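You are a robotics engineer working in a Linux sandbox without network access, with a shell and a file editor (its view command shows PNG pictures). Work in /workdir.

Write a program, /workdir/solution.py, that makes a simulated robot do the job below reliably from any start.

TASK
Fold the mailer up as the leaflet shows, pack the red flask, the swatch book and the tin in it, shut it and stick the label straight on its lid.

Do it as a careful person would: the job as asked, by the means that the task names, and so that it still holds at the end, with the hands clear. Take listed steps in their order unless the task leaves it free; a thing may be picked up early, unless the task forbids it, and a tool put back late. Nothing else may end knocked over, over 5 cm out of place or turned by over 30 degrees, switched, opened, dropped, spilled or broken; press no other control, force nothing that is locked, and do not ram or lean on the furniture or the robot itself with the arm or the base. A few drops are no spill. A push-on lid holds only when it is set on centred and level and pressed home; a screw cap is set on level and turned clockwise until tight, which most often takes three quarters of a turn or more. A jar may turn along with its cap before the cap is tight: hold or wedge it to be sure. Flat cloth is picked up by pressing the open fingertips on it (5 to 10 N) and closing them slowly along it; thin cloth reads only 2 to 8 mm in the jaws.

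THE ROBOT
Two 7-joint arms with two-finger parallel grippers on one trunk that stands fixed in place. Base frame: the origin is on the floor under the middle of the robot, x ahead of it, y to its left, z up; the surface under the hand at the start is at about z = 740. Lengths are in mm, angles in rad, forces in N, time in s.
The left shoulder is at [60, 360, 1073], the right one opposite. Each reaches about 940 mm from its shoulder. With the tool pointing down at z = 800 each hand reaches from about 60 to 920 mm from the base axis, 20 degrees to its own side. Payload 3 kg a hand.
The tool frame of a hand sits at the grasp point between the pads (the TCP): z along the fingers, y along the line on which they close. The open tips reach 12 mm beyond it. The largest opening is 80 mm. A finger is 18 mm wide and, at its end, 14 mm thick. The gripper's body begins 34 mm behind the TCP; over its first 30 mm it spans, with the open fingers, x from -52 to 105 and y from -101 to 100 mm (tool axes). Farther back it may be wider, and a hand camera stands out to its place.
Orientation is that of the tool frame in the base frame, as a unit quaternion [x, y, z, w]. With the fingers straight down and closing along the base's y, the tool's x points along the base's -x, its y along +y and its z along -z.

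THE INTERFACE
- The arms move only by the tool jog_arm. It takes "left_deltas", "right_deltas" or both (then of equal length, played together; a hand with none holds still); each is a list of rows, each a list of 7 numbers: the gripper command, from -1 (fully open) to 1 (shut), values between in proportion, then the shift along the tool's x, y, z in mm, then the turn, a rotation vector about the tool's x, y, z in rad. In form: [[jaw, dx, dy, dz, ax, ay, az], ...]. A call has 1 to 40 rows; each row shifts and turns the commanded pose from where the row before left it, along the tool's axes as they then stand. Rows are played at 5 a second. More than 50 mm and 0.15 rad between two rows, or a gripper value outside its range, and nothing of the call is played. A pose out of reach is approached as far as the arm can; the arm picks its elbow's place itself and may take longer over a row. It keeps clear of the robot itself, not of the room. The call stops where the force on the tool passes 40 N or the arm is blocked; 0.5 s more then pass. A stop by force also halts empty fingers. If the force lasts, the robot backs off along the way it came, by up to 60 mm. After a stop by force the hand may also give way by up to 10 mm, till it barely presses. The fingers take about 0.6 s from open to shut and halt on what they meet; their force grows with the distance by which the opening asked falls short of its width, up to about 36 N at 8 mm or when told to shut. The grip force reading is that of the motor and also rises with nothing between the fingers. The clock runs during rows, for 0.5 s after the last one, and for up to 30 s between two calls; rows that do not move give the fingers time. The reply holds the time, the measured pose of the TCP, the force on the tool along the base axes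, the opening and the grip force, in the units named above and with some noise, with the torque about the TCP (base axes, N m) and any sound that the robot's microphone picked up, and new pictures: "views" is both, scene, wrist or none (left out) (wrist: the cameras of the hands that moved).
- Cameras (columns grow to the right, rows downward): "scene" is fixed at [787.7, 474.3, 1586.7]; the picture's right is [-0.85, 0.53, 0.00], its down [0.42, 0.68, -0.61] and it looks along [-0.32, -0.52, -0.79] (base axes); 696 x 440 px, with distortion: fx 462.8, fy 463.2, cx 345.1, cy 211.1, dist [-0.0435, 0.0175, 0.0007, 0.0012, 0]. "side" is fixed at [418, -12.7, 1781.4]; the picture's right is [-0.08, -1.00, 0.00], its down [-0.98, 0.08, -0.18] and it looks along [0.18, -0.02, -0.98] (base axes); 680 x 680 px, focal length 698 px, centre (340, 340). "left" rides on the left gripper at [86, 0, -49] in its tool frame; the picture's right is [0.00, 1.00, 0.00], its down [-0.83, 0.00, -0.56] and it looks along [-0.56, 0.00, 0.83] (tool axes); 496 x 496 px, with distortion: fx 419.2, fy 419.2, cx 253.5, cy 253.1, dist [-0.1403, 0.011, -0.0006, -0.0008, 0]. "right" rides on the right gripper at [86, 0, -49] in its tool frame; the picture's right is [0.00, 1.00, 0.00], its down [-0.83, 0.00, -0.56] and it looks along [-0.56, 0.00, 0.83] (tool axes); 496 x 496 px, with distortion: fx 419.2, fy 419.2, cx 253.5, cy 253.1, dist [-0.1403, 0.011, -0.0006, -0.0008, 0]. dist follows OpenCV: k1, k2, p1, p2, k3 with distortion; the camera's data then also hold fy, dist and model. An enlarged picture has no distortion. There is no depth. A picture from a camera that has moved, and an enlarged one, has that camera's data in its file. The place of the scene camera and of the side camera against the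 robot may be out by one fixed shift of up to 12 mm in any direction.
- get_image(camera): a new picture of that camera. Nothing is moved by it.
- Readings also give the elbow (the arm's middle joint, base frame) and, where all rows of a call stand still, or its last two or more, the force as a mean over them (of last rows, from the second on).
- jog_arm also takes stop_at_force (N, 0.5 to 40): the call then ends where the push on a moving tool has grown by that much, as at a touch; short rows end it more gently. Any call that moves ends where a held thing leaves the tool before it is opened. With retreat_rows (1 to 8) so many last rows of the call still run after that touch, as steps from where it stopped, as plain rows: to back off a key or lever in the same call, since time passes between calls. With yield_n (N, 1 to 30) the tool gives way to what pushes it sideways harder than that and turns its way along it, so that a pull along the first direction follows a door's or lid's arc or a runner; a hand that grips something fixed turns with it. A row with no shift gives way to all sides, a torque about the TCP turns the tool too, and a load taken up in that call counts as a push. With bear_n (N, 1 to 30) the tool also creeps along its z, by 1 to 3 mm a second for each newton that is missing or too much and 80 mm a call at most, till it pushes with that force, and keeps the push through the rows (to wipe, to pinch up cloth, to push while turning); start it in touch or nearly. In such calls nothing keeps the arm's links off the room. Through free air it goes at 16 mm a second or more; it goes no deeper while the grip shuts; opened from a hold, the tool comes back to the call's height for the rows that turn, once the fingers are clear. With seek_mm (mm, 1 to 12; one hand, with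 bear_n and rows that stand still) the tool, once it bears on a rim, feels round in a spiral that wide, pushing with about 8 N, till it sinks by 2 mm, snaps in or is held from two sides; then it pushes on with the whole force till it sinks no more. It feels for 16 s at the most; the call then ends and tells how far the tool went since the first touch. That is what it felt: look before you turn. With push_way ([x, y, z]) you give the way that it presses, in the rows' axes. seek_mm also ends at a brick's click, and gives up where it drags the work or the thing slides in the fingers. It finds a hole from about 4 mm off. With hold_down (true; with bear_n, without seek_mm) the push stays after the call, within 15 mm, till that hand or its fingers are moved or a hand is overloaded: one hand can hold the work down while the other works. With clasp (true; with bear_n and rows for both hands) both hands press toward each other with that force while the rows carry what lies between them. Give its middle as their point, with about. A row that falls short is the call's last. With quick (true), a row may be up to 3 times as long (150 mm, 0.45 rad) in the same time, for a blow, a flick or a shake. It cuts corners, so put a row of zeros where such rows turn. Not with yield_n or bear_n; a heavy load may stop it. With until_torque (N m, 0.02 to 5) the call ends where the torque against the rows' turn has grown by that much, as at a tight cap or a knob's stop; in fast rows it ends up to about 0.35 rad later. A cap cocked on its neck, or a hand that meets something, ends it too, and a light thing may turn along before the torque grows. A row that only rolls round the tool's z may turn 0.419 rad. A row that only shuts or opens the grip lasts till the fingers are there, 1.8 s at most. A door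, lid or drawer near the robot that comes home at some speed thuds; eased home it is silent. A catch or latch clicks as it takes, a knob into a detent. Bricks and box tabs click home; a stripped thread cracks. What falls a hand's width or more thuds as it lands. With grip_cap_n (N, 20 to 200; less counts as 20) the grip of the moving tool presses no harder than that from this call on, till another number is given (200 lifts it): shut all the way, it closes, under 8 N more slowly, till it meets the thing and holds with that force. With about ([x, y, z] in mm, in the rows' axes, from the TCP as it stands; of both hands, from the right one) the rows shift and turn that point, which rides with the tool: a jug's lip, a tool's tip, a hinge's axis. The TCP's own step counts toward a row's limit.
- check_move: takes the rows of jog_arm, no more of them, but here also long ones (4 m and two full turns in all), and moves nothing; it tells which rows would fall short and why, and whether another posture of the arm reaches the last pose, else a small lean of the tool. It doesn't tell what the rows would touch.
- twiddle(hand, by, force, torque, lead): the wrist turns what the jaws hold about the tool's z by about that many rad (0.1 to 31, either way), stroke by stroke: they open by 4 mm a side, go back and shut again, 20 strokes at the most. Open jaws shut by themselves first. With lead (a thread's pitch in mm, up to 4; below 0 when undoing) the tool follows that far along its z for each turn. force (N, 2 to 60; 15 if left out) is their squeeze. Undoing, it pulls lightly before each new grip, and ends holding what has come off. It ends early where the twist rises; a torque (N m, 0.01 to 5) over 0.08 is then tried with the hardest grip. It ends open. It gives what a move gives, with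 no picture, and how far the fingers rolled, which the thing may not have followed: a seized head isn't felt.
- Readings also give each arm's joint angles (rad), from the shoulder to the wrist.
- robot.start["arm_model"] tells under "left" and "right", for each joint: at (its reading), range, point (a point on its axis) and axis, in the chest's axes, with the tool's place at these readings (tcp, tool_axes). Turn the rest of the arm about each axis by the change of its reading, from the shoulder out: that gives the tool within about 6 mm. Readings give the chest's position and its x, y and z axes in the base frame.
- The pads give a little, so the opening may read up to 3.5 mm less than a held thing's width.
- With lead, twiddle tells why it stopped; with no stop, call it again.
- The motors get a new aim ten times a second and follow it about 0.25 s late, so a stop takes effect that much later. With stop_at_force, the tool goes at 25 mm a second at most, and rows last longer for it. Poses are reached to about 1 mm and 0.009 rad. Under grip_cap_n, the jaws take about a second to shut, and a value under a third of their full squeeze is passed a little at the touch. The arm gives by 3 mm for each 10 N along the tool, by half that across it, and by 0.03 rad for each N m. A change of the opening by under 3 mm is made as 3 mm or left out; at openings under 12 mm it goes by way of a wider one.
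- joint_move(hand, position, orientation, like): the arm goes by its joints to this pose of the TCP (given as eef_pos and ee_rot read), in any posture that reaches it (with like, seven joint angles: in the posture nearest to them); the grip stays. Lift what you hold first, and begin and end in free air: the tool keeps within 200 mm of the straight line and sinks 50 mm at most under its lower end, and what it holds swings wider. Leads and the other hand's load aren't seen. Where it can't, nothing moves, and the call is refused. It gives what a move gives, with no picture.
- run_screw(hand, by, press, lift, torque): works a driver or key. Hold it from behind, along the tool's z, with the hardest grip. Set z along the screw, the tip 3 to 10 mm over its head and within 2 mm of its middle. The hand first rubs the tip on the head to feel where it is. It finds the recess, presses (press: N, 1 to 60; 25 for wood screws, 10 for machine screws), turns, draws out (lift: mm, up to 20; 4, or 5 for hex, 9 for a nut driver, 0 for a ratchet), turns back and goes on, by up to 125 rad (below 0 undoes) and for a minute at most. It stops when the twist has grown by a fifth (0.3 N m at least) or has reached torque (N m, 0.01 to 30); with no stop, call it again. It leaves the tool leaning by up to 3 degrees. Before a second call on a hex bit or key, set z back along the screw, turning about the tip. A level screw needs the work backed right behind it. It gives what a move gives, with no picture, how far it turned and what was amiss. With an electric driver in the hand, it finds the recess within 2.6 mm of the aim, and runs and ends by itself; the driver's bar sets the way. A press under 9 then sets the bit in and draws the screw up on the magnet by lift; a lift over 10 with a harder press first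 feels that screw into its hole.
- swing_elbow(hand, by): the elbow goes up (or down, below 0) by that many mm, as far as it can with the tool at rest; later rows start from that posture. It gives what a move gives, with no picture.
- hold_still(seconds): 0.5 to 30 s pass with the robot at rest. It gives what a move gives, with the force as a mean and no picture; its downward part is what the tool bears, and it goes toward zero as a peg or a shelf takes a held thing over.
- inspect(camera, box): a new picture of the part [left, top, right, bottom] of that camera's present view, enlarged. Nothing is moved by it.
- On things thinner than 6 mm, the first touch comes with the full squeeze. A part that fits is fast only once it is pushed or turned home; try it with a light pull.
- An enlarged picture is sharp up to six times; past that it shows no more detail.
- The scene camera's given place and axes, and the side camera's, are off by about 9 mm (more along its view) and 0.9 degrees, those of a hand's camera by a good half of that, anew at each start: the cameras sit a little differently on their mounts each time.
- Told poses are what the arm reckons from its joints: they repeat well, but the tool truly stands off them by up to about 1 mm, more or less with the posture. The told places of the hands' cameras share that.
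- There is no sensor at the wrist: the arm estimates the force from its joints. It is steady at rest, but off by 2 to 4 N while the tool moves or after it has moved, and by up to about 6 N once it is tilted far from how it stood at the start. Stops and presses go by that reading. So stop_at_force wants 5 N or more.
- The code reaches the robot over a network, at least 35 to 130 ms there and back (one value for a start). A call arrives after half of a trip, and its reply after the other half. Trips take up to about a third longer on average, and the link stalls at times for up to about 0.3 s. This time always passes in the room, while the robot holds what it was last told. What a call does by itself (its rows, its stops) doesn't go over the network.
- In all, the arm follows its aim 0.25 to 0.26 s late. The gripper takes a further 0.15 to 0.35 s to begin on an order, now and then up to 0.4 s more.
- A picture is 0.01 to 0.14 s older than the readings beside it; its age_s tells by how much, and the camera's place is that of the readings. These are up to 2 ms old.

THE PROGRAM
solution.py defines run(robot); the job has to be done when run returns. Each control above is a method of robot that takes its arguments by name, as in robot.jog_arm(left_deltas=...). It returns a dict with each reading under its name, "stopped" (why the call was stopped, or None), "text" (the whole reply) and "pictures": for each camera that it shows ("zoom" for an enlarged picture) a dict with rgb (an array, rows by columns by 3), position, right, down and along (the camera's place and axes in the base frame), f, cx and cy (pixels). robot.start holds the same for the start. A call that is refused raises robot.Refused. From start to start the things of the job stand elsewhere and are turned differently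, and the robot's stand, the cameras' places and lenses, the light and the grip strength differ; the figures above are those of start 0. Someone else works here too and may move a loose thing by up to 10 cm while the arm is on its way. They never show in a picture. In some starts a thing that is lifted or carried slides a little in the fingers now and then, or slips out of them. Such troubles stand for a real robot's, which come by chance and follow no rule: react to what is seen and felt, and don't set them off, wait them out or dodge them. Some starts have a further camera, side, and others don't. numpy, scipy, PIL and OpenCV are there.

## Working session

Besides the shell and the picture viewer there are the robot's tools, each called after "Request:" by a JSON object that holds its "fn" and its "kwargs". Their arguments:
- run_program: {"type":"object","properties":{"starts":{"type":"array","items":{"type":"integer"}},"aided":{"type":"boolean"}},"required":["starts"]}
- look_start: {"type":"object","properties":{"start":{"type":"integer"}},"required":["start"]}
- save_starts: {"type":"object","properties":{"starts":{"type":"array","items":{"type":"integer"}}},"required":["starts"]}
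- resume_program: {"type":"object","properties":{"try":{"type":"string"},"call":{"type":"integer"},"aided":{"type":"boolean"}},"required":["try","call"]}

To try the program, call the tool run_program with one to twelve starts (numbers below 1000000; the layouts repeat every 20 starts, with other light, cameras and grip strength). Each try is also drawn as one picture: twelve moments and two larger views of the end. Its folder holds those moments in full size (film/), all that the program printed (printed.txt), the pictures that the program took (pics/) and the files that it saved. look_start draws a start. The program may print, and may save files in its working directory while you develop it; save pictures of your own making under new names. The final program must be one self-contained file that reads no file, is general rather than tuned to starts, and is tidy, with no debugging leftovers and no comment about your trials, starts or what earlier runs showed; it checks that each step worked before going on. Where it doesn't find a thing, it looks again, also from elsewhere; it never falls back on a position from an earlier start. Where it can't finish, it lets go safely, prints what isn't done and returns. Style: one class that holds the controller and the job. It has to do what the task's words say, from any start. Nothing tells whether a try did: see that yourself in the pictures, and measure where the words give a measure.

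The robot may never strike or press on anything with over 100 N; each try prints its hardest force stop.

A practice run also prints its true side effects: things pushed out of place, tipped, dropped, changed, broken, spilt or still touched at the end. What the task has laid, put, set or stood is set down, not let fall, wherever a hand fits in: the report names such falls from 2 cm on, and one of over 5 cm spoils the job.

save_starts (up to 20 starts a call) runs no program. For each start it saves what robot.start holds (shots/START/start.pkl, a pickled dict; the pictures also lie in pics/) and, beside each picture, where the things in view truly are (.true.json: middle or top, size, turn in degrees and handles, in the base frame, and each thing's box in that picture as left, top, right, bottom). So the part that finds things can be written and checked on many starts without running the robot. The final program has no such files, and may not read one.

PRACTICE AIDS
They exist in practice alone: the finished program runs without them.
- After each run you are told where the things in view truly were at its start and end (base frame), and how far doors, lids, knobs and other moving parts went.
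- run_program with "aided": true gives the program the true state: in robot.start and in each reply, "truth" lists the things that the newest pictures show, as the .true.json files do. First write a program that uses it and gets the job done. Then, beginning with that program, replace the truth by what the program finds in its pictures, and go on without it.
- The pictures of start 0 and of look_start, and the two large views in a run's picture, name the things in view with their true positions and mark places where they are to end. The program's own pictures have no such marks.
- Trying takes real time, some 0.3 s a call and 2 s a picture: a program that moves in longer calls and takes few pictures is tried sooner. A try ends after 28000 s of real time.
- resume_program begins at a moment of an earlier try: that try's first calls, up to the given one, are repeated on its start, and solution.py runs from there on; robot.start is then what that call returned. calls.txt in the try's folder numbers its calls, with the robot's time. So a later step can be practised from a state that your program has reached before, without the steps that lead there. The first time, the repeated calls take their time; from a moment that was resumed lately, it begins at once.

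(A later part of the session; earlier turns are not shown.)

```bash
cd /workdir; cat src/75_items.py src/90_job.py src/65_things.py
```

```text
    # ------------------------------------------------------------------ handling the items

    def grasps(self, name, lean):
        """Costs and poses of the ways to take an item with the tool at that lean."""
        (x, y, yaw), options = self.things[name], []
        for angle in range(0, 360, 30 if name == "tin" else 180):
            tool = on_table(x, y, yaw + 90 + angle) @ pose((12 * (name != "tin"), 0, GRASP_HEIGHT[name]), upright(0, lean))
            spots = hand_discs(tool, 2 * ITEMS[name][0] + 14)
            cost = sum((0.5 if other in ITEMS else 3) * max(depth + 6, 0) ** 2
                       for other, depth in self.overlaps(spots).items() if other != name)
            options.append((cost + 3 * self.card_clash(spots) ** 2 + 15 * (name == "red flask" and angle > 0)
                            + 0.05 * abs(wrap(heading(tool[:3, 0]) - 160)), tool))
        return options

    def card_clash(self, spots):
        """How deep these discs reach into the panels of the mailer that stand up."""
        card = shifted(self.card_discs(1), self.place)[0]
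        gaps = np.linalg.norm(spots[:, None, :2] - card[:, :2], axis=2) - spots[:, 3:] - 4
        return max(0, -np.where(card[:, 2] > spots[:, 2:3].clip(6), gaps, 0).min())

    def pick_up(self, name, ways):
        """Takes an item just off the table in the best of the ways (cost, hand, lean, poses to carry it through).

        Returns that hand and those poses, and where the item lies in the tool's frame.
        """
        width = 2 * ITEMS[name][0]
        self.park(*HANDS)
        for _ in range(4):
            options, grasps = [], {lean: self.grasps(name, lean) for _, _, lean, _ in ways}
            for cost, hand, lean, onward in ways:
                for clash, tool in grasps[lean]:
                    path = [raised(tool, 85), tool, *self.low_route(hand, raised(tool, 26), onward[0]), *onward]
                    options.append((cost + clash + 3 * len(path), [(hand, path)], (hand, lean, onward, path)))
            hand, lean, onward, path = self.choose(options, f"the {name} is out of reach")
            self.park(OTHER[hand])
            self.travel(hand, path, width + 14)
            likeness, place = self.spot(name, self.snap(hand), self.things[name], (30, 30))
            if likeness < LIKE - 0.12:
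                self.locate([name])
                self.park(*HANDS)
                continue
            moved, self.things[name] = np.linalg.norm((place - self.things[name])[:2]), place
            if moved < 8:
                break
        else:
            raise RuntimeError(f"the {name} isn't seen well")
        tool = min((tool for _, tool in self.grasps(name, lean)), key=lambda tool: apart(tool, path[1])[1])
        self.move(hand, raised(tool, 28), width + 14, mm=20)
        self.move(hand, tool, mm=8, wait=1)
        if abs(self.grip(hand, 0) - width) > 5:
            raise RuntimeError(f"the {name} isn't in the fingers")
        self.carry(hand, name, [raised(tool, 26)], 8)
        return hand, onward, np.linalg.inv(tool) @ on_table(*place)

    def carry(self, hand, name, path, mm):
        """Moves an item along a path and checks that it is still held."""
        self.move(hand, path, mm=mm, wait=1, loaded=True)
        if abs(self.state[hand + "_opening"] - 2 * ITEMS[name][0]) > 5:
            raise RuntimeError(f"the {name} slipped")

    def low_route(self, hand, start, goal):
        """A level way for a hand, with its lean kept, from a pose to above or below another."""
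        lean = pose(rotation=upright(heading(start[:3, 0])).T @ start[:3, :3])
        route = self.route(hand, start @ lean.T, goal @ lean.T)
        return [raised(tool, start[2, 3] - tool[2, 3]) @ lean for tool in route]

    def from_shoulder(self, places):
        return np.linalg.norm(places[..., :2] - self.arms["left"]["points"][0, :2], axis=-1)

    def put_aside(self, name, spots):
        """Moves an item to a free place, away from these discs and from where the mailer will be."""
        places = grid(np.arange(max(self.edge + 45, 300), 800, 15), np.arange(60, 560, 15), (180, 150, 120, 90))
        own = np.vstack([hand_discs(pose((0, 0, TABLE + 19), upright(0)), 70), discs([(-58, 34, -26, 26, 0)])])
        costs = self.crowding(shifted(own, places), 3000, name)
        for zone, weight in ((spots, 3), (self.future_discs(), 0.15)):
            gaps = cKDTree(zone[zone[:, 2] < 20, :2]).query(shifted(own[own[:, 2] < 20], places)[..., :2])[0]
            costs += weight * (42 - gaps.min(axis=1)).clip(0) ** 2
        costs += 0.3 * np.linalg.norm((places - self.things[name])[:, :2], axis=1) + 0.2 * (180 - places[:, 2])
        costs += 8 * (np.abs(self.from_shoulder(places) - 540) - 160).clip(0)
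        ways = []
        for (cost, (x, y, yaw)), hand, lean in itertools.product(unlike(costs, places, 5), HANDS, (0, 15, -15)):
            goal = pose((x, y, TABLE + GRASP_HEIGHT[name]), upright(yaw, lean))
            ways.append((cost + 2 * abs(lean) + 30 * (hand == "right"), hand, lean, [goal, over(goal)]))
        hand, (goal, _), held = self.pick_up(name, ways)
        self.carry(hand, name, self.low_route(hand, self.aim[hand], goal), 25)
        self.carry(hand, name, [raised(goal, 6)], 8)
        self.move(hand, goal, mm=2, wait=1)
        self.grip(hand, 2 * ITEMS[name][0] + 14)
        self.move(hand, raised(goal, 85), mm=20)
        lies = goal @ held
        self.things[name] = vec(*lies[:2, 3], heading(lies[:3, 0]))

    def future_discs(self):
        """Where the mailer and the hands are likely to need the table later on."""
        flaps = discs([(-211, 211, -62, 66, 0)])
        zones = [shifted(discs(BLANK), self.place)]
        if self.angles["back"] < 45:
            _, place = min((self.places_for_back(hand)[0] for hand in HANDS), key=lambda option: option[0])
            zones.append(shifted(discs(BLANK + BACK_ZONE), place))
        for zone in (discs(SIDE_ZONE, side) for side in (-1, 1)):
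            zones.append(shifted(np.vstack([zone, flaps]), self.best_places(zone, WORK_PLACE, 21)[0][1]))
        return np.hstack(zones)[0]

    def lies_in_box(self, name):
        """Looks into the box for an item, and notes which stretch of X it takes up there."""
        frame = on_table(*self.place)
        for side in (0, 25):
            self.travel("left", frame @ viewpoint((0, 0, 20), -90 - side, 8 + side / 3, 330))
            view = self.snap("left")
            likeness, place = max((self.spot(name, view, self.place, (75, 75), lift) for lift in (CARD, CARD + 18)),
                                  key=lambda match: match[0])
            x, y, _ = apply(np.linalg.inv(frame), (*place[:2], 0))
            if likeness > LIKE - 0.1 and abs(x) < 72 and abs(y) < 35:
                yaw = 0 if name == "tin" else place[2] - self.place[2]
                self.packed[name] = x, np.abs([cos(yaw), sin(yaw)]) @ ITEMS[name]
                return True
        return False

    def spread(self):
        """With the fingers that have laid the swatch book, pushes it and the flask apart for the tin."""
        (x, z), start = PLACE_IN_BOX["swatch book"], self.jaws["left"]
        self.work("left", [(in_box(x - (w - start) / 2, z), w) for w in np.linspace(start, 64, 8)], wait=3)
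        self.work("left", in_box(x - 13, 50), mm=10)
        self.work("left", in_box(-1, 50, -8), 0, wait=3)
        self.work("left", in_box(-1, z, -8), mm=6)
        self.work("left", [(in_box(w / 8 - 1, z, -8), w) for w in np.linspace(0, 32, 8)], wait=3)

    def pack(self, name):
        """Lays an item in its place in the box; where that is taken, on top of what is there."""
        self.look(*HANDS)
        if name not in self.things:
            if self.lies_in_box(name):
                return
            self.locate([name])
        if self.from_shoulder(self.things[name]) < CRAMPED:
            self.put_aside(name, shifted(discs([(-260, 120, -120, 150, 0)]), self.place)[0])
        frame, (x, z), half = on_table(*self.place), PLACE_IN_BOX[name], ITEMS[name][0]
        taken = any(abs(middle - x) < reach + half - 6 for middle, reach in self.packed.values())
        start = apply(np.linalg.inv(frame), (*self.things[name][:2], 0))
        onward = posed(frame, [in_box(min(start[0], -230), 45, start[1]), in_box(-230, 45, -50),
                               in_box(-200, 100, -50), in_box(x, 100, -50), in_box(x, 100), in_box(x, 82)])
        self.pick_up(name, [(0, "left", 0, onward)])
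        del self.things[name]
        self.carry("left", name, self.low_route("left", self.aim["left"], onward[0]) + onward[1:2], 25)
        self.carry("left", name, onward[2:], 25)
        self.carry("left", name, [frame @ in_box(x, GRASP_HEIGHT[name] + 24 if taken else z)], 6)
        self.grip("left", 2 * half + 6)
        if name == "swatch book" and not taken:
            self.spread()
        self.move("left", raised(self.aim["left"], 24), mm=10)
        self.work("left", [in_box(x, 100), in_box(x, 110, -50)])
        if not self.lies_in_box(name):
            raise RuntimeError(f"the {name} isn't in the box")

    # ------------------------------------------------------------------ the job

    def attempt(self, step, *arguments):
        """Runs a step; where it goes wrong, clears the hands and has it start over from what it sees."""
        troubled, self.troubled = self.troubled, False
        for tries_left in reversed(range(self.tries)):
            try:
                step(*arguments)
                break
            except (RuntimeError, self.robot.Refused) as trouble:
                self.report(trouble)
                self.withdraw()
                self.troubled = True
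                if not tries_left:
                    raise
        self.troubled = troubled

    @staticmethod
    def report(trouble):
        print("Trouble:", trouble)

    def steps(self):
        return [("finding the things", self.survey), ("the front wall", self.fold_front),
                ("the back wall", self.fold_back), ("the left ears", self.fold_left_ears),
                ("the right side", self.fold_side, "right"), ("the left side", self.fold_side, "left"),
                ("placing the box", self.place_box), ("the right wing", self.fold_right_wing),
                ("the left wing and the tuck", self.fold_left_wing_and_tuck),
                *(("packing the " + name, self.pack, name) for name in ITEMS),
                ("shutting the lid", self.shut), ("taking the label", self.peel_label),
                ("laying the label", self.lay_label), ("pressing the label", self.press_label)]

    def run(self):
        steps = self.steps()
        for index, (_, *step) in enumerate(steps):
            try:
                self.attempt(*step)
            except (RuntimeError, self.robot.Refused):
                self.withdraw()
                print("Not done:", ", ".join(name for name, *_ in steps[index:]))
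                return
        print("The mailer is folded, packed, shut and labelled.")


def run(robot):
    MailerJob(robot).run()

    # ------------------------------------------------------------------ seeing the other things

    def spot(self, name, view, around, half, lift=0):
        """Looks for a thing within half of a point; returns its likeness and its x, y and yaw."""
        colour, height, _ = LOOKS[name]
        image = colour(view["rgb"])
        plain = float(np.median(image))
        image[view["hidden"] > 0] = plain
        place, yaws = vec(*around[:2], 0), np.arange(0, 180 if name == "swatch book" else 360, 8)
        for reach, step in ((half, 3), ((5, 5), 0.5)):
            patch = seen_from_above(cv2.GaussianBlur(image, (0, 0), step / 3), self.camera(view),
                                    raised(on_table(*place[:2], 0), height + lift),
                                    *(np.add(reach, 68) // step * step), step, plain)
            likeness, offset, yaw = best_match(name, patch, [0] if name == "tin" else yaws, step)
            place, yaws = vec(*(place[:2] + offset), yaw), yaw + np.arange(-5, 5.1, 0.5)
        return likeness, place

    def find_things(self, views, names):
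        """Searches the whole table for these things; returns the names of those it didn't find."""
        missed = []
        for name in names:
            likeness, place = max((self.spot(name, v, (520, -200 * SIDE[v["hand"]]), (360, 450)) for v in views),
                                  key=lambda match: match[0])
            if likeness > LIKE:
                self.things[name] = place
            else:
                missed.append(name)
        return missed

    def map_table(self, views):
        """Finds the table's front edge, and the room around all that is neither table nor of the job."""
        free = self.cells(self.place, BLANK, 14)
        for view in views:
            red, green, blue = cv2.split(cv2.GaussianBlur(view["rgb"], (0, 0), 1.5))
            slope = np.hypot(*np.gradient(np.log(green + 0.1)))
            plain = (slope < 0.016) & (np.abs(red - blue) < 0.15 * green) & (green > 0.4) & (view["hidden"] == 0)
            labels, _ = ndimage.label(ndimage.binary_opening(plain, iterations=2))
            sizes = np.bincount(labels.ravel()) * (np.arange(labels.max() + 1) > 0)
            table = ndimage.binary_dilation((sizes > 0.2 * sizes.max())[labels], iterations=3)
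            free |= seen_from_above(table.astype(np.uint8), self.camera(view), MAP_FRAME, *MAP_HALF, CELL) > 0
        self.edge = MAP[np.argmax(free.mean(axis=1) > 0.45), 0, 0]
        for name, place in self.things.items():
            free |= self.cells(place, [footprint(name)], 50 if name == "label" else 25)
        free |= (MAP[..., 0] < self.edge + 15)
        labels, _ = ndimage.label(~free)
        free |= (np.bincount(labels.ravel()) < 40)[labels]
        self.room = ndimage.distance_transform_edt(free) * CELL

    @staticmethod
    def cells(place, zone, margin):
        """The cells of the map that lie in a zone of rectangles, or within margin of it."""
        x, y, _ = np.moveaxis(apply(np.linalg.inv(on_table(*place)), MAP), 2, 0)
        return np.any([(x > x0 - margin) & (x < x1 + margin) & (y > y0 - margin) & (y < y1 + margin)
                       for x0, x1, y0, y1, _ in zone], axis=0)

    def overview(self, shift=0):
        """A picture from each hand, from high over its half of the table."""
        for hand in (self.last_hand, OTHER[self.last_hand]):
            self.travel(hand, viewpoint((490 + shift, -260 * SIDE[hand], TABLE), 180, 15, 620))
        return [self.snap(hand) for hand in HANDS]

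    def locate(self, names, views=None):
        """Finds these things on the table, from elsewhere too where it has to."""
        for shift in (0, 150, 70):
            names = self.find_things(views or self.overview(shift), names)
            views = None
            if not names:
                return
        raise RuntimeError("not found: " + ", ".join(names))

    def survey(self):
        """Finds the blank, uses it to calibrate the hands' cameras, and maps the table."""
        views = self.overview()
        if self.find_blank(views) < 0.6 and self.find_blank(views := self.overview(120)) < 0.6:
            raise RuntimeError("the mailer isn't found")
        middle, close = apply(on_table(*self.place), (0, 70, 0)), []
        self.park("right")
        for hand in HANDS:
            close += itertools.islice(self.outlooks(hand, middle, 15, 440, (100, -35, 60, 0)), 2)
            self.park(hand)
        self.mount = {hand: np.zeros(6) for hand in HANDS}
        self.fit(views + close, {}, (16, 12, 8, 5, 3, 3), calibrate=True)
        if min(self.fit([view], {}, (3,)) for view in close) < 0.5 or self.fit(close, {}, (3, 3)) < 0.65:
            raise RuntimeError("the pictures of the mailer don't agree")
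        self.locate(LOOKS, views)
        self.map_table(views + close)
```

```bash
cd /workdir; cat src/80_fold.py
```

```text
    # ------------------------------------------------------------------ front and back wall

    def plan_front(self):
        """The lifting hand, the X where both hands work, the lifter's rotation, and both paths."""
        frame, options = on_table(*self.place), []
        for lean, tilt, lifter, x, side in itertools.product((0, 12, -12), (2, 7), HANDS, (28, -28), (1, -1)):
            rotation = turn("x", -tilt) @ upright(toward(side), lean)
            hold = [floor_press(x, 46, z, 90, 30) for z in (70, 17)]
            lift = [front_finger(x, rotation, y, z) for y, z in ((-140, 70), (-118, 0), (-89, 42), (-26, 27))]
            if tilt > 5 or apply(frame @ lift[1], grid((-9, 9), (-54, 54), (TIP,)))[:, 0].min() > ROBOT_FRONT:
                crowding = sum(self.crowding(hand_discs(frame @ tool, 80)) for tool in (hold[1], lift[1]))
                options.append((2 * abs(lean) + 6 * tilt + crowding / 5, [(OTHER[lifter], hold, [lift], frame)],
                                (lifter, x, rotation, hold, lift)))
        return self.choose(options, "the front wall is out of reach")

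    def find_edge(self, hand, touch, way):
        """Feels for the table, and then for an edge of the card along Y in that way.

        touch is the pose that is expected to meet both; returns the shift that makes it do so.
        """
        outside = pose((0, -8 * way, 0)) @ touch
        self.work(hand, raised(outside, 8), mm=12)
        height = 5.1 - self.feel(hand, raised(outside, 4), (0, 0, -1))
        self.work(hand, raised(outside, height + 0.5), wait=1)
        along = self.feel(hand, pose((0, -4 * way, height)) @ touch, (0, way, 0)) - 4
        return pose((0, way * along, height))

    def fold_front(self):
        """One hand holds the floor down; the other lifts the front wall by its edge and overbends it."""
        def at(y, z):
            return shift @ front_finger(x, rotation, y, z)

        def arc(angle, radius):
            return at(-56.5 - radius * cos(angle), radius * sin(angle))

        def hold(z):
            return floor_press(x, 46, z, 90, 30)

        scan = {"front": range(0, 100, 10)}
        self.look(*HANDS, scan=scan)
        self.make_room(shifted(discs(FRONT_ZONE), self.place))
        self.park(*HANDS)
        lifter, x, rotation, holding, lifting = self.plan_front()
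        holder, shift = OTHER[lifter], pose((0, 0, 0.5))
        self.approach(holder, holding, 80, [lifting])
        self.work(holder, hold(30), mm=20)
        self.approach(lifter, lifting, 80)
        self.work(holder, hold(23), mm=15)
        self.work(holder, hold(10.3), mm=2, wait=1)
        if self.angles["front"] < 12:
            shift = self.find_edge(lifter, front_finger(x, rotation, -111.5, 0), 1)
            self.work(lifter, [arc(a, 53.5 + a / 100) for a in np.arange(0, 53, 2.5)], wait=5)
            self.work(lifter, [arc(a, 54) for a in range(48, 24, -4)] + [arc(20, 57), arc(16, 62)], wait=1)
        self.work(lifter, [at(-117, 8), at(-108, 8)], mm=15)
        self.work(lifter, [arc(a, np.interp(a, (12, 45, 90), (51, 46, 41))) for a in range(15, 141, 5)], wait=2)
        self.dwell(8)
        self.work(lifter, [arc(a, 41) for a in range(130, 79, -10)] + [at(-100, 42), at(-140, 70)])
        self.work(holder, hold(22), mm=3)
        self.work(holder, hold(70), mm=20)
        self.park(lifter)
        self.angles["front"] = 80
        self.look(holder, lifter, scan=scan)
        if self.angles["front"] < 60:
            raise RuntimeError("the front wall isn't up")

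    def take_hold(self, hand, side, path, then):
        """Grips the front wall near its end on that side, in a posture that suits the paths to come."""
        top = -56.5 - 28 * cos(self.angles["front"])
        self.approach(hand, [wall_grip(side, top, 130, 88), *path], 50, then)
        self.work(hand, wall_grip(side, top, 36), mm=15)
        self.work(hand, [(wall_grip(side, -57.7, 36), 20)], mm=3)
        if not 1.5 < self.grip(hand, 0) < 5:
            raise RuntimeError("the front wall isn't in the fingers")
        self.holder, self.angles["front"] = hand, 88

    def let_go(self, scan):
        """Lets go of the mailer and looks at it, where it was held or there was trouble."""
        if self.holder:
            self.grip(self.holder, 40)
            self.move(self.holder, raised(self.aim[self.holder], 50), mm=15)
        if self.holder or self.troubled:
            self.holder = None
            self.look(self.last_hand, OTHER[self.last_hand], scan=scan)

    def is_at(self, place):
        return np.linalg.norm((place - self.place)[:2]) + 2 * abs(wrap(place[2] - self.place[2])) < 5

    def bring(self, goal, zone, holds, after=(), then=()):
        """Carries the mailer to a goal with room in a zone, and keeps hold of it.

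        holds lists the hands and the sides that may be gripped.  At the goal, that hand will take the path
        after, and the other hand the paths then.
        """
        def carried(side, places):
            return [on_table(*place) @ wall_grip(side, -57.7, 39) for place in [self.place, *places]]

        way = self.way_to(goal)
        self.make_room(np.vstack([*shifted(self.card_discs(3), way), shifted(zone, goal)[0]]))
        self.park(*HANDS)
        here, there, options = on_table(*self.place), on_table(*goal), []
        then = [posed(np.linalg.inv(here) @ there, later) for later in then]
        for rank, (hand, side) in enumerate(holds):
            path = posed(np.linalg.inv(here), carried(side, way[1::3]) + posed(there, list(after)))
            options.append((10 * rank, [(hand, path, then, here)], (hand, side, path)))
        hand, side, path = self.choose(options, "the mailer can't be carried there")
        self.take_hold(hand, side, path, then)
        if not self.is_at(goal):
            self.move(hand, carried(side, way), mm=15, rad=0.08, loaded=True)
            self.place = np.r_[goal[:2], wrap(goal[2])]
            self.work(hand, wall_grip(side, -57.7, 36), mm=2, wait=1)

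    def set_at(self, goal, zone, scan):
        """Leaves the mailer standing free at a goal, with room in a zone."""
        if self.is_at(goal):
            self.make_room(shifted(zone, goal))
        else:
            self.bring(goal, zone, sorted(itertools.product(HANDS, (-1, 1)), key=lambda hold: (
                hold[1] * SIDE[hold[0]] * sin(self.place[2] + wrap(goal[2] - self.place[2]) / 2))))
            self.let_go(scan)
        self.park(*HANDS)

    def fold_back(self):
        """Lifts the lid by its edge, raises the back wall under it in two goes and overbends it."""
        scan = {"back": range(0, 100, 10), "lid": range(-20, 50, 10), "front": range(50, 100, 10)}
        self.let_go(scan)
        self.park(*HANDS)
        lifter, goal = self.plan_back()
        holder, side = OTHER[lifter], SIDE[lifter]
        self.set_at(goal, discs(BACK_ZONE), scan)
        holding, lifting = back_paths(side)
        self.approach(holder, holding, 80, [lifting])
        self.work(holder, [back_hold(-15, 50), back_hold(-15, 30)], mm=12)
        self.approach(lifter, lifting, 0)
        self.work(holder, back_hold(-36, 23), mm=12)
        self.work(holder, back_hold(-36, 9.5), mm=2, wait=1)
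        if self.angles["back"] + self.angles["lid"] < 10:
            shift = self.find_edge(lifter, tuck_edge(side, 0, 0, 0, 0), -1)
            keys = ramp([(0, 0, 0, 1.3), (4, 4, 1.4, 1.3), (7, 8, 3, 1.8), (7, 38, 5, 1.3), (3, 16, 2, 1.3)], (6, 3, 8, 4))
            path = [shift @ tuck_edge(side, *key) for key in keys]
            self.work(lifter, path[:17], wait=2)
            self.work(lifter, path[17:] + [raised(tuck_edge(side, 0, 0, 0, -12), 43)])
        if self.angles["back"] < 25:
            self.work(lifter, [behind_lid(290, 36, 20), lid_swing(6, 222), lid_swing(6, 214),
                               *map(lid_swing, (8, 10, 13, 16, 20, 25, *range(30, 103, 6)))], wait=2)
            self.work(lifter, [lid_swing(a, 198) for a in range(96, 40, -8)] + [behind_lid(240, 110, 20)])
        self.work(lifter, behind_lid(240, 30))
        self.work(lifter, [behind_lid(y, z) for y, z in ((190, 12), (136, 10), (115, 27), (88, 41), (68, 46))], mm=15)
        self.work(lifter, [back_push(a) for a in np.linspace(85, 155, 18)], wait=2)
        self.dwell(12)
        self.work(lifter, [back_push(a) for a in range(140, 79, -10)] + [behind_lid(150, 46), behind_lid(220, 60)], wait=2)
        self.work(holder, back_hold(-36, 30), mm=4)
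        self.work(holder, [back_hold(-15, 32), back_hold(-20, 70), back_hold(-60, 120)])
        self.angles.update(back=84, lid=-12, front=70)
        self.park(holder)
        self.look(lifter, holder, scan=scan)
        if self.angles["back"] < 72:
            raise RuntimeError("the back wall isn't up")

    # ------------------------------------------------------------------ ears and sides

    def hold_for(self, hand, zone, after, then):
        """Has the other hand hold the mailer where this one has room in a zone and reaches the paths then."""
        spots, holder = discs(zone, SIDE[hand]), OTHER[hand]
        self.park(*HANDS)
        self.bring(self.place_for(spots, [(holder, after, then)]), spots, [(holder, SIDE[holder])], after, then)

    def fold_ear(self, hand, end):
        side, name = SIDE[hand], "back" if end > 0 else "front"

        def push(angle, **options):
            return ear_push(side, end, self.angles[name], angle, **options)[0]

        start = ear_start(side, end, self.angles[name])
        self.work(hand, [raised(start, 50), start], mm=30)
        self.work(hand, [push(0, gap=6)] + [push(a) for a in np.linspace(0, 140, 21)], mm=10, wait=2)
        self.dwell(8)
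        self.work(hand, [push(a) for a in np.linspace(140, 65, 7)] + [push(65, gap=12), raised(push(65, gap=12), 50)])
        self.angles[f"{hand} {name} ear"] = 82

    def fold_ears(self, hand):
        """Folds in both ears on a hand's side of the mailer, which the other hand holds."""
        ears = {f"{hand} front ear": -1, f"{hand} back ear": 1}
        for _ in range(3):
            self.look(hand, scan={ear: range(0, 91, 15) for ear in ears})
            open_ears = [end for ear, end in ears.items() if self.angles[ear] < 55]
            if not open_ears:
                return
            self.go(hand, [step for end in open_ears for step in ear_path(SIDE[hand], end)], 80)
            for end in open_ears:
                self.fold_ear(hand, end)
        raise RuntimeError(f"the {hand} ears aren't in")

    def fold_left_ears(self):
        self.let_go({"left front ear": range(0, 91, 15), "left back ear": range(0, 91, 15)})
        self.hold_for("left", EAR_ZONE, tipping_path(-1)[:1], [ear_path(-1, -1) + ear_path(-1, 1)])
        self.fold_ears("left")

    def roll_over(self, hand):
        """Tips the box onto the side flap of this hand, which breaks that flap's first crease."""
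        holder, side = OTHER[hand], SIDE[hand]
        held = np.linalg.inv(on_table(*self.place)) @ self.aim[holder]
        self.park(hand)
        self.work(holder, [tipped(side, a) @ held for a in np.linspace(0, 62, 16)[1:]], wait=15, loaded=True)
        self.angles[hand + " wall"] = 24
        self.work(holder, [tipped(side, a) @ held for a in (*np.linspace(62, 4, 15), 2, 1, 0)], wait=2, loaded=True)

    def raise_side(self, hand):
        """Raises the outer wall, and bends the lining over the ears."""
        side, wall = SIDE[hand], np.clip(self.angles[hand + " wall"], 18, 55)
        self.go(hand, side_path(side))
        self.work(hand, flap_edge(side, wall - 2, -14, 15), mm=25)
        keys = ramp([(wall - 2, -14, 15), (wall, 2, 18), (wall + 15, 3, 22), (70, 3, 22)], (4, 5, 7))
        self.work(hand, [flap_edge(side, *key) for key in keys], wait=1)
        keys = ramp([(70, 3, 3, 35, 0), (90, 8, 6, 35, 20), (90, 25, 8, 35, 56), (90, 58, 8, 38, 56)], (5, 6, 6))
        self.work(hand, [flap_face(side, *key) for key in keys[:11]], mm=8, wait=2)
        self.work(hand, [flap_face(side, *key) for key in keys[11:]], mm=8, wait=2)
        self.work(hand, flap_pinch(side, 102, 46, 56, 22), mm=3, rad=0.06, wait=1)

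    def catch_side(self, hand):
        """Gathers a side that was rolled before and has sprung open."""
        side = SIDE[hand]
        x = 105 + 30 * cos(self.angles[hand + " wall"]) / sin(max(self.angles[hand + " wall"], 25))
        self.go(hand, [flap_pinch(side, x + 20, 120, 80, 22), *side_path(side)[3:]])
        self.work(hand, flap_pinch(side, x + 10, 34, 80, 22), mm=12)
        self.work(hand, flap_pinch(side, 98, 38, 80, 22), mm=4, wait=1)

    def roll_in(self, hand):
        """Rolls the lining down inside, between the closing jaws."""
        for key in ((98, 36, 48, 20), (96, 34, 42, 8), (96.5, 31, 34, -4), (97, 27, 28, -8),
                    (96.5, 24, 22, -5), (95.5, 22, 16, -1), (94.5, 21, 11, 3)):
            self.work(hand, flap_pinch(SIDE[hand], *key), mm=3, rad=0.06, wait=1)

    def latch(self, hand):
        """Keeps the tabs over their slots with a loose grip, and presses the side with the palm until they click."""
        side, opening = SIDE[hand], 9.4
        for _ in range(6):
            self.work(hand, astride(side, 31), 14, mm=3, wait=2)
            self.work(hand, astride(side, 31), opening, wait=5)
            tight, height = self.state[hand + "_finger_force"] > 22, 24
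            opening += 0.3 if tight else -0.15
            for _ in range(0 if tight else 6):
                if not self.clicked:
                    self.work(hand, astride(side, height), mm=1.5, wait=5)
                    height -= (32 - np.linalg.norm(self.state[hand + "_contact_force"])) / 3
                    height = max(height, self.measured(hand)[2, 3] - TABLE - 16)
            self.work(hand, astride(side, 31), mm=3)
            if self.clicked:
                break
        self.grip(hand, 34)

    def fold_side(self, hand):
        """Folds in the ears on a hand's side, and rolls the side over them."""
        side, (wall, top, lining) = SIDE[hand], (f"{hand} {part}" for part in ("wall", "top", "lining"))
        scan = {wall: range(0, 91, 10), top: range(0, 91, 15), lining: range(0, 121, 15)} if self.troubled else {}
        self.let_go(scan)
        self.hold_for(hand, SIDE_ZONE, tipping_path(side), [ear_path(side, -1) + ear_path(side, 1), side_path(side)])
        if self.angles[wall] < 15:
            self.fold_ears(hand)
            self.roll_over(hand)
        self.look(hand, scan=scan or {wall: range(10, 50, 10)})
        self.clicked = False
        if self.angles[top] + self.angles[lining] < 50:
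            self.raise_side(hand)
        else:
            self.catch_side(hand)
        self.angles.update({wall: 50, top: 40, lining: 70})
        self.roll_in(hand)
        self.latch(hand)
        self.work(hand, astride(side, 110), mm=25)
        if not self.clicked:
            raise RuntimeError(f"the {hand} side didn't latch")
        self.angles.update({wall: 90, top: 82, lining: 97, "back": 88, hand + " front ear": 90, hand + " back ear": 90})
```

```bash
cd /workdir; cat src/85_close.py src/60_see.py
```

```text
    # ------------------------------------------------------------------ wings, tuck and lid

    def place_box(self):
        """Sets the box where the hands reach its lid for all that is left to do."""
        self.let_go({})
        self.park(*HANDS)
        (rest, push), (lay, press) = shutting_paths(), label_paths(50)
        works = [("right", lay, [press]), ("right", tuck_path(1), [wing_path(-1)]),
                 ("left", tuck_path(-1), [wing_path(1)]), ("left", rest, [push])]
        self.set_at(self.place_for(discs(CLOSING_ZONE), works), discs(CLOSING_ZONE), {})

    def hold_tuck(self, hand):
        self.approach(hand, tuck_path(SIDE[hand]), 70, [wing_path(-SIDE[hand])])
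        self.work(hand, tuck_grip(SIDE[hand]), mm=20)
        if not 1.5 < self.grip(hand, 0) < 5:
            raise RuntimeError("the tuck isn't in the fingers")

    def bend_wing(self, hand):
        """Sweeps a wing round and pinches it against the lid."""
        side = SIDE[hand]
        self.go(hand, wing_path(side), then=[tuck_path(1)] * (hand == "left"))
        self.work(hand, [wing_push(side, 0, gap=15, radius=70), wing_push(side, 0, gap=15)])
        self.work(hand, [wing_push(side, a) for a in np.linspace(0, 130, 21)], mm=10, wait=1)
        self.work(hand, [wing_push(side, *key) for key in np.linspace((130, 40), (161, 14.4), 8)], wait=3)
        self.dwell(8)

    def release_wing(self, hand):
        side = SIDE[hand]
        self.work(hand, [wing_push(side, 161, 28)] + [wing_push(side, a) for a in np.linspace(140, 80, 7)]
                  + [wing_push(side, 80, gap=50), wing_push(side, 0, gap=15, radius=140, tilt=45, height=150)])
        self.angles[hand + " wing"] = 92

    def fold_right_wing(self):
        scan = {"right wing": range(0, 121, 15)}
        self.let_go(scan)
        if self.angles["right wing"] < 75:
            self.park("right")
            self.hold_tuck("left")
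            self.bend_wing("right")
            self.release_wing("right")
            self.grip("left", 50)
            self.work("left", tuck_grip(-1, above=55))
            self.look("left", "right", scan=scan)
        if self.angles["right wing"] < 75:
            raise RuntimeError("the right wing isn't folded")

    def fold_left_wing_and_tuck(self):
        """The left hand folds its wing and, pinching it, holds the lid for the right to fold the tuck."""
        scan = {"left wing": range(0, 121, 15), "tuck": range(0, 100, 10)}
        self.let_go(scan)
        self.park("left")
        self.hold_tuck("right")
        self.bend_wing("left")
        self.work("right", [tuck_grip(1, a) for a in np.linspace(0, 72, 16)], wait=10)
        self.work("right", [tuck_grip(1, a) for a in np.linspace(72, 34, 6)], wait=1)
        self.grip("right", 60)
        self.work("right", [tuck_grip(1, 34, 50), raised(tuck_push(34, 12)[0], 45), tuck_push(34, 12)])
        self.work("right", [tuck_push(a) for a in np.linspace(34, 122, 16)], mm=10, wait=2)
        self.dwell(8)
        self.work("right", [tuck_push(a) for a in np.linspace(122, 60, 7)] + [raised(tuck_push(60, 10)[0], 50)])
        self.angles["tuck"] = 70
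        self.release_wing("left")
        self.look("left", "right", scan=scan)
        if self.angles["left wing"] < 75 or self.angles["tuck"] < 55:
            raise RuntimeError("the left wing or the tuck isn't folded")

    def shut(self):
        """The left hand holds the box down; the right steers the tuck in and presses the lid home."""
        scan, (resting, pushing) = {"lid": range(-20, 101, 10)}, shutting_paths()
        self.look(*HANDS, scan=scan)
        self.park("right")
        self.approach("left", resting, 60, [pushing])
        self.work("left", box_rest(91, 68))
        lid = self.angles["lid"]
        self.go("right", [raised(lid_push(lid, 99, 80, 12)[0], 70), *pushing[1:]], 80)
        self.work("left", box_rest(91, 52), mm=1.5, wait=2)
        self.work("right", lid_push(lid, 99, 80, 12))
        self.work("right", [lid_push(a, np.interp(a, (0, 48), (99, 95)), 80) for a in np.linspace(lid, 48, 16)]
                  + [lid_push(48, 95, 56)], mm=12, wait=3)
        keys = [(50, 66), (56, 88), (60, 104), (63, 108), (71, 105)]
        for pair, count in zip(zip(keys, keys[1:]), (5, 5, 3, 5)):
            self.work("right", [lid_straddle(*key, 56) for key in ramp(pair, [count])], mm=5, wait=1)
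        keys = ramp([(71, 52), (78, 62), (86, 62), (91.5, 62)], (5, 4, 5))
        self.work("right", [lid_push(*key, 56) for key in keys], mm=5, wait=2)
        self.dwell(5)
        self.move("right", raised(self.aim["right"], 60), mm=20)
        self.work("left", [box_rest(91, 70), box_rest(150, 100)], mm=15)
        self.angles.update(lid=90, tuck=90)
        self.look("left", "right", scan=scan)
        if self.angles["lid"] < 84:
            raise RuntimeError("the lid isn't shut")

    # ------------------------------------------------------------------ the label

    def peel_label(self):
        """Takes the label by the end that overhangs the feeder."""
        def at(y, z, opening=30):
            return label_grip(slant, y, z, 40, opening)

        def on_feeder():
            likeness, seen = self.spot("label", self.snap("right"), place, (20, 20))
            return likeness > LIKE - 0.15 and np.linalg.norm((seen - place)[:2]) < 7

        self.park("left")
        for view in self.outlooks("right", (*self.things["label"][:2], TABLE + 75), 10, 280, (0, 50, -50)):
            likeness, place = self.spot("label", view, self.things["label"], (110, 110))
            if likeness > LIKE - 0.05:
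                self.things["label"] = place
                break
        else:
            if self.slant is not None:
                return
            self.locate(["label"])
            raise RuntimeError("the label isn't where it was")
        frame, options, self.slant = on_table(*place) @ pose((0, -38, 75)), [], None
        for slant in (50, 35, 65):
            watching = touching((0, 38, 0), at(0, 0)[0][:3, :3], (-55, -65, 145))
            path = [(watching, 30), at(-30, 90), at(-25, -3), at(4, 13)]
            (lay, press), depth = label_paths(slant), self.overlaps(hand_discs(frame @ path[2][0], 30))["fixed"]
            works = [("right", path, (), frame), ("right", lay, [press], on_table(*self.place))]
            options.append((3 * abs(slant - 50) + 3 * max(depth + 10, 0) ** 2, works, (slant, path)))
        slant, path = self.choose(options, "the label is out of reach")
        self.travel("right", path, frame=frame)
        if not on_feeder():
            raise RuntimeError("the label was moved")
        self.move("right", path[1:3], frame=frame, mm=25)
        self.move("right", at(0, -3), frame=frame, mm=8, wait=1)
        self.move("right", [at(0.5, 4), at(2, 9), at(4, 13)], frame=frame, mm=2, wait=1)
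        self.move("right", [at(4, 13, w) for w in np.linspace(30, 0, 11)], frame=frame, wait=5)
        self.move("right", [at(9, 28, 0), at(20, 45, 0), at(25, 90, 0)], frame=frame, mm=3, wait=1)
        self.slant = slant
        self.move("right", path[0][0], frame=frame, mm=12, rad=0.08)
        if on_feeder():
            raise RuntimeError("the label didn't come off the feeder")

    def lay_label(self):
        """Lays the label on the lid, where the left hand holds it as the right lets go."""
        def at(*key):
            return label_lay(slant, *key)

        slant = self.slant
        if slant is None:
            return
        laying, pressing = label_paths(slant)
        self.look("left")
        self.park("left")
        self.go("right", laying, then=[pressing])
        self.work("right", at(21, 62, 40), mm=20)
        keys = ((21, 52, 40), (16, 45, 42), (12, 38, 46), (10.5, 31, 52), (11, 25, 58), (12.5, 22, 60))
        self.work("right", [at(*key) for key in keys], mm=2, wait=3)
        self.go("left", pressing, 0)
        self.work("left", [label_press(-10, 14, 75), label_press(14, 14, 63)], mm=20)
        self.work("left", label_press(14, 14, 55), mm=1.5, wait=3)
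        self.slant = None
        self.work("right", [at(12.5, 22, 60, w) for w in np.linspace(0, 16, 5)], wait=3)
        self.work("right", [at(0, 20, 60, 16), at(-12, 20, 60, 16)], mm=2, wait=3)
        self.work("right", [at(-40, 40, 60, 16), at(-80, 120, 40, 16)], mm=12)
        self.park("right")
        self.move("left", raised(self.aim["left"], 14), mm=3)

    def press_label(self):
        """Presses the label down all along, and looks whether it lies straight on the lid."""
        if self.distance("left", on_table(*self.place) @ label_press(14, 14, 70)) > 20:
            self.look(*HANDS)
            self.park("right")
            self.go("left", label_paths(50)[1], 0)
        for y in (-22, 0, 24):
            self.work("left", label_press(22, y, 66), mm=8)
            self.work("left", label_press(22, y, 55), mm=1.5, wait=3)
            self.move("left", raised(self.aim["left"], 14), mm=3)
        self.move("left", raised(self.aim["left"], 12), mm=3)
        self.look("left", scan={"lid": range(60, 101, 10)})
        view = next(self.outlooks("left", (*self.place[:2], TABLE + 58), 10, 300, (60, 100, 20, 140)), None)
        likeness, place = self.spot("label", view or self.snap("left"), self.place, (45, 45), -18)
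        self.park(*HANDS)
        if likeness < LIKE - 0.2 or abs(wrap(2 * (place[2] - self.place[2]))) > 16 or self.angles["lid"] < 84:
            raise RuntimeError("the label isn't straight on the shut lid")

    # ------------------------------------------------------------------ seeing the mailer

    def snap(self, hand):
        """A picture from a hand, undistorted and balanced so that the table is grey."""
        shot = self.call("get_image", camera=hand)["pictures"][hand]
        focal = shot["f"]
        lens = np.array([[focal, 0, shot["cx"]], [0, shot.get("fy", focal), shot["cy"]], [0, 0, 1]])
        plain = np.array([[focal, 0, CANVAS / 2], [0, focal, CANVAS / 2], [0, 0, 1]])
        maps = cv2.initUndistortRectifyMap(lens, np.array(shot.get("dist", np.zeros(5)), float), None,
                                           plain, (CANVAS, CANVAS), cv2.CV_32FC1)
        raw = shot["rgb"].astype(np.float32)
        if hand not in self.tint:
            light = raw[raw[..., 1] >= np.median(raw[..., 1])] + 1
            self.tint[hand] = np.median(light / light[:, 1:2], axis=0)
        raw /= self.tint[hand] * np.percentile(raw[..., 1], 80)
        rgb = cv2.remap(raw, *maps, cv2.INTER_LINEAR, borderMode=cv2.BORDER_REPLICATE)
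        red, green, blue = cv2.split(rgb)
        axes = np.column_stack([shot[k] for k in ("right", "down", "along")])
        view = {"hand": hand, "rgb": rgb, "focal": focal, "told": pose(shot["position"], spin(rotvec(axes))),
                "card": (red - blue) / (red + blue + 0.1) / CARD_HUE}
        hidden = 1 - cv2.remap(np.ones(raw.shape[:2], np.uint8), *maps, cv2.INTER_NEAREST)
        self.hide_robot(view, hidden)
        view["hidden"] = cv2.dilate(hidden, np.ones((7, 7), np.uint8))
        view["card"][cv2.blur(red - 1.9 * green, (3, 3)) > 0.05] = 0
        return view

    def camera(self, view, mount=None):
        mount = self.mount[view["hand"]] if mount is None else mount
        return view["told"] @ pose(mount[:3], spin(np.radians(mount[3:]))), view["focal"]

    def hide_robot(self, view, mask):
        """Marks the parts of a picture that show the fingers or the other arm."""
        camera, other = self.camera(view), OTHER[view["hand"]]
        for hand in HANDS:
            gap = self.state[hand + "_opening"] / 2
            for sign in (-1, 1):
                finger = [(x, sign * (gap + y), z) for x in (-12, 12)
                          for y, z in ((-2, 14), (17, 14), (-2, -40), (30, -40))]
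                corners = apply(self.measured(hand), finger)
                if np.all((corners - camera[0][:3, 3]) @ camera[0][:3, 2] > 15):
                    fill_hull(mask, project(camera, corners))
        middles, radii = self.balls(other, self.posture(other))[0], self.arms[other]["radii"]
        depths = (middles - camera[0][:3, 3]) @ camera[0][:3, 2]
        for pixel, depth, radius in zip(project(camera, middles), depths, radii):
            if depth > radius:
                cv2.circle(mask, tuple(int(v) for v in pixel), int(1.15 * camera[1] * radius / depth), 1, -1)

    def overlap(self, views, place, angles):
        """How well the mailer, so placed and folded, covers what is card and nothing else."""
        total = 0.0
        for view in views:
            if "votes" not in view:
                votes = (np.clip(view["card"], 0.25, 0.75) - 0.5) * 4 * (1 - view["hidden"])
                view["votes"] = cv2.resize(votes, None, fx=0.5, fy=0.5, interpolation=cv2.INTER_AREA)
            total += float((view["votes"] * silhouette(self.camera(view), place, angles, 0.5)).sum())
        return total

    def match_edges(self, view, camera, place, angles, reach):
        """Points on the mailer's outline, their normals, and how far out along them the card ends."""
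        pixels = project(camera, placed(EDGES, place, angles))
        way = project(camera, placed(EDGES, place, angles, 1)) - pixels
        normals = way[:, ::-1] * (1, -1) / (np.linalg.norm(way, axis=1, keepdims=True) + 1e-9)
        probes = pixels[:, None] + normals[:, None] * vec(-3.5, -2, -0.7, 0.7, 2, 3.5)[:, None]
        inside = pick_pixels(silhouette(camera, place, angles, 3), 3 * probes + 1, how=cv2.INTER_NEAREST)
        flip = (inside == (0, 0, 0, 1, 1, 1)).all(axis=1)
        normals[flip] *= -1
        usable = flip | (inside == (1, 1, 1, 0, 0, 0)).all(axis=1)
        usable &= (np.linalg.norm(way, axis=1) > 0.3) & (pick_pixels(view["hidden"], probes, 1).max(axis=1) == 0)
        index = np.flatnonzero(usable)
        if not len(index):
            return index, normals[index], pixels[index], np.zeros(0)
        steps = np.arange(-reach - 2, reach + 2.1, 0.5)
        lines = pixels[index, None] + normals[index, None] * steps[:, None]
        card = pick_pixels(view["card"], lines) - 0.5
        ends = (card[:, 4:-5] > 0) & (card[:, 5:-4] <= 0) & (card[:, :-9] > 0.15) & (card[:, 9:] < -0.1)
        ends &= pick_pixels(view["hidden"], lines, 1)[:, 9:] == 0
        found = steps[4:-5] + 0.5 * card[:, 4:-5] / np.maximum(card[:, 4:-5] - card[:, 5:-4], 1e-6)
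        found = np.where(ends, found, 999)
        return index, normals[index], pixels[index], found[np.arange(len(index)), np.abs(found).argmin(axis=1)]

    def fit(self, views, slack, reaches=(12, 8, 5, 3, 3), calibrate=False):
        """Fits the mailer's outline to the pictures; returns the share of it that was found.

        slack tells how far each crease may be off.  To calibrate fits the cameras' mounts too.
        """
        def unpack(x):
            return x[:3], dict(zip(CREASES, x[3:-12])), dict(zip(HANDS, x[-12:].reshape(2, 6)))

        def residuals(x):
            place, angles, mounts = unpack(x)
            return np.concatenate([
                ((project(self.camera(v, mounts[v["hand"]]), placed(EDGES[index], place, angles))
                  - pixels) * normals).sum(axis=1) - found
                for v, (index, normals, pixels, found) in zip(views, matches)])

        prior = np.r_[self.place, list(self.angles.values()), self.mount["left"], self.mount["right"]]
        spread = np.r_[20, 20, 8, [slack.get(c, 0) for c in CREASES], calibrate * np.tile([4, 4, 4, .4, .4, .4], 2)]
        free, x = np.flatnonzero(spread), prior.copy()
        for reach in reaches:
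            place, angles, mounts = unpack(x)
            matches = [self.match_edges(v, self.camera(v, mounts[v["hand"]]), place, angles, reach) for v in views]
            error = residuals(x)
            slopes = np.column_stack([(residuals(x + 0.05 * np.eye(len(x))[k]) - error) / 0.05 for k in free])
            step = np.zeros(len(free))
            for _ in range(5):
                weights = (np.abs(error) < 99) / (1 + ((error + slopes @ step) / (0.25 * reach)) ** 2) / 3
                step = -np.linalg.solve((slopes.T * weights) @ slopes + np.diag(spread[free] ** -2.0),
                                        (slopes.T * weights) @ error + (x - prior)[free] / spread[free] ** 2)
            x[free] += step
        self.place, self.angles, self.mount = unpack(x)
        return np.sum(np.abs(error + slopes @ step) < 1.5) / max(len(error), 60)

    def find_blank(self, views):
        """Searches the whole table for the flat blank; returns how much of it was seen."""
        step, middle, half = 6, on_table(500, 0, 0), (600, 780)
        votes = sum(seen_from_above((np.clip(v["card"], 0.25, 0.75) - 0.5) * 4 * (1 - v["hidden"]),
                                    self.camera(v), middle, *half, step) for v in views).clip(-1, 1)
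        best = (-1, None)
        for yaw in range(0, 360, 6):
            shape = np.zeros((101, 101), np.uint8)
            corners = placed(CORNERS, (0, 0, yaw), dict.fromkeys(CREASES, 0))[:, 1::-1] / step + 50
            for panel in range(len(PANELS)):
                fill_hull(shape, corners[CORNERS[:, 0] == panel])
            pattern = 1.5 * shape - 0.5 * cv2.dilate(shape, np.ones((7, 7), np.uint8))
            scores = cv2.matchTemplate(votes.astype(np.float32), pattern.astype(np.float32), cv2.TM_CCORR)
            _, score, _, (column, row) = cv2.minMaxLoc(scores / np.abs(pattern).sum())
            if score > best[0]:
                best = (score, vec(500 - half[0] + (row + 50) * step, (column + 50) * step - half[1], wrap(yaw)))
        self.place = best[1]
        return best[0]

    def search(self, views, scan):
        """The place, and the angles of the creases to scan, with which the mailer covers the card best."""
        place, angles = self.place.copy(), dict(self.angles)
        best = self.overlap(views, place, angles)
        for size in (32, 16, 8, 4, 2):
            moves = [(sign * size * move, {}) for move in np.diag([1, 1, 0.4]) for sign in (-1, 1)]
            moves += [(0, {crease: angle}) for crease, choices in scan.items() for angle in choices]
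            for _ in range(6):
                before = best
                for shift, change in moves:
                    score = self.overlap(views, place + shift, {**angles, **change})
                    if score > best + 6:
                        best, place, angles = score, place + shift, {**angles, **change}
                if best == before:
                    break
        return place, angles

    def outlooks(self, hand, target, slant, distance, turns):
        """Yields a picture from each of these directions that the hand can take up."""
        for offset in turns:
            goal = viewpoint(target, 180 + SIDE[hand] * offset, slant, distance)
            if self.plan(hand, [goal])[0] < 100 and goal[0, 3] > LOOK_LIMIT:
                self.travel(hand, goal)
                yield self.snap(hand)

    def look(self, *hands, scan=None):
        """Finds anew where the mailer lies and how it is folded; scan lists angles to try for creases."""
        scan, views = scan or {}, []
        points = placed(CORNERS, self.place, self.angles)
        target = (points.min(axis=0) + points.max(axis=0)) / 2 * (1, 1, 0.7) + (0, 0, 0.3 * TABLE)
        sources = itertools.cycle([self.outlooks(h, target, 30, 440, (65, 125, 95, 30)) for h in hands])
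        for _ in range(4 * len(hands)):
            views += itertools.islice(next(sources), 1)
            if len(views) < 2:
                continue
            before = self.place, self.angles
            self.place, self.angles = self.search(views[-2:], scan)
            slack = {c: 12 if c in scan else 1.5 + 0.03 * abs(a) for c, a in self.angles.items()}
            if self.fit(views[-2:], slack, (8, 5, 3, 3)) > 0.5:
                return
            self.place, self.angles = before
        raise RuntimeError("the mailer isn't seen as expected")

    def approach(self, hand, path, opening=None, then=()):
        """Like go, and makes sure that the mailer is still there."""
        self.go(hand, path, opening, then)
        views, before = [self.snap(hand)], self.place
        place, _ = self.search(views, {})
        gain = self.overlap(views, place, self.angles) - self.overlap(views, before, self.angles)
        if gain > 1500 and np.linalg.norm((place - before) * (1, 1, 2)) > 10:
            self.look(hand)
            if np.linalg.norm((self.place - before) * (1, 1, 2)) > 15:
                raise RuntimeError("the mailer was moved")
            self.go(hand, path, opening, then)
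```

```bash
cd /workdir; ls runs | tail -14; ls runs/101* | head -40; cat dev/T; cat dev/exp.py; cat dev/sum.py
```

```text
099_start19
100_start19
101_start11
101_start12
101_start13
101_start15
101_start16
101_start17
101_start18
101_start3
101_start4
101_start6
101_start8
101_start9
runs/101_start11:
calls.pkl
calls.txt
film
film.png
log.txt
pics
printed.txt
solution.py
state0.pkl
state1.pkl
trace.txt
v021_look.jpg
v045_trouble.jpg
v058_look.jpg
v082_trouble.jpg

runs/101_start12:
calls.pkl
calls.txt
film
film.png
log.txt
pics
printed.txt
solution.py
state0.pkl
state1.pkl
state10.pkl
state11.pkl
state12.pkl
state13.pkl
state14.pkl
state2.pkl
state3.pkl
state4.pkl
state5.pkl
state6.pkl
state7.pkl
state8.pkl
#!/bin/bash
# T run start from to [keep-regex]
python - "$@" <<'PY'
import sys,re
run,st,a,b=sys.argv[1:5]; keep=sys.argv[5].split(',') if len(sys.argv)>5 else []
on=False
for l in open(f'/workdir/runs/{run}_start{st}/trace.txt'):
    if l[0]=='[': on=int(a)<=int(l[1:l.index(']')])<=int(b)
    if on:
        l=re.sub(r' (\w+)=(-?\d+)',lambda m:m[0] if m[1] in keep else '',l.strip())
        if 'err' not in keep: l=re.sub(r'err \[.*?\]','',l)
        print(re.sub(r'\[ ','[',re.sub(r'\s+',' ',l)).replace(' jog gap',' g').replace(' |',''))
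PY
"helpers for resumed experiments"
from dbg import *
def load(run,n):
    with open(f'/workdir/runs/{run}/calls.pkl','rb') as f:
        while True:
            c=pickle.load(f)
            if c['n']==n: return c
def revive(robot,run,n,state,cls=Dbg):
    b=cls(robot); _,d=pickle.load(open(f'/workdir/runs/{run}/state{state}.pkl','rb')); b.__dict__.update(d)
    c=load(run,n); b.place,b.angles,b.n=c['place'],c['angles'],n
    for h in HANDS: b.jaws[h]=0 if b.state[h+'_opening']<5 else b.state[h+'_opening']
    b.aim={h:b.measured(h) for h in HANDS}
    return b
def pop():
    q=open('/workdir/tmp/queue.txt').read().split(); open('/workdir/tmp/queue.txt','w').write(' '.join(q[1:] or q)); return q[0]
def fine(b,tag,names,hands=('right',)):
    T=b.true_angles(); F=on_table(*b.place)
    print(tag,*[f'{ab(n)}={T.get(n)}' for n in names],*[f"{(np.linalg.inv(F)@b.measured(h))[:3,3].round(1)} F{(np.array(b.state[h+'_contact_force'])@F[:3,:3]).round().astype(int)} o{b.state[h+'_opening']:.1f}" for h in hands],'CLICK'*b.clicked)
import sys,glob,re
run=sys.argv[1]; pat=sys.argv[2] if len(sys.argv)>2 else r'TROUBLE|!!|strain|Error|out of reach|thud'
for d in sorted(glob.glob(f'/workdir/runs/{run}_start*'),key=lambda d:int(d.split('start')[-1])):
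    print('#',d.split('start')[-1]); step=''
    for l in open(d+'/log.txt'):
        if l.startswith('=='): step=l.split()[1]
        elif re.search(pat,l): print(' ',step,re.sub(r'\s+',' ',l.strip())[:int(sys.argv[3]) if len(sys.argv)>3 else 110])
```

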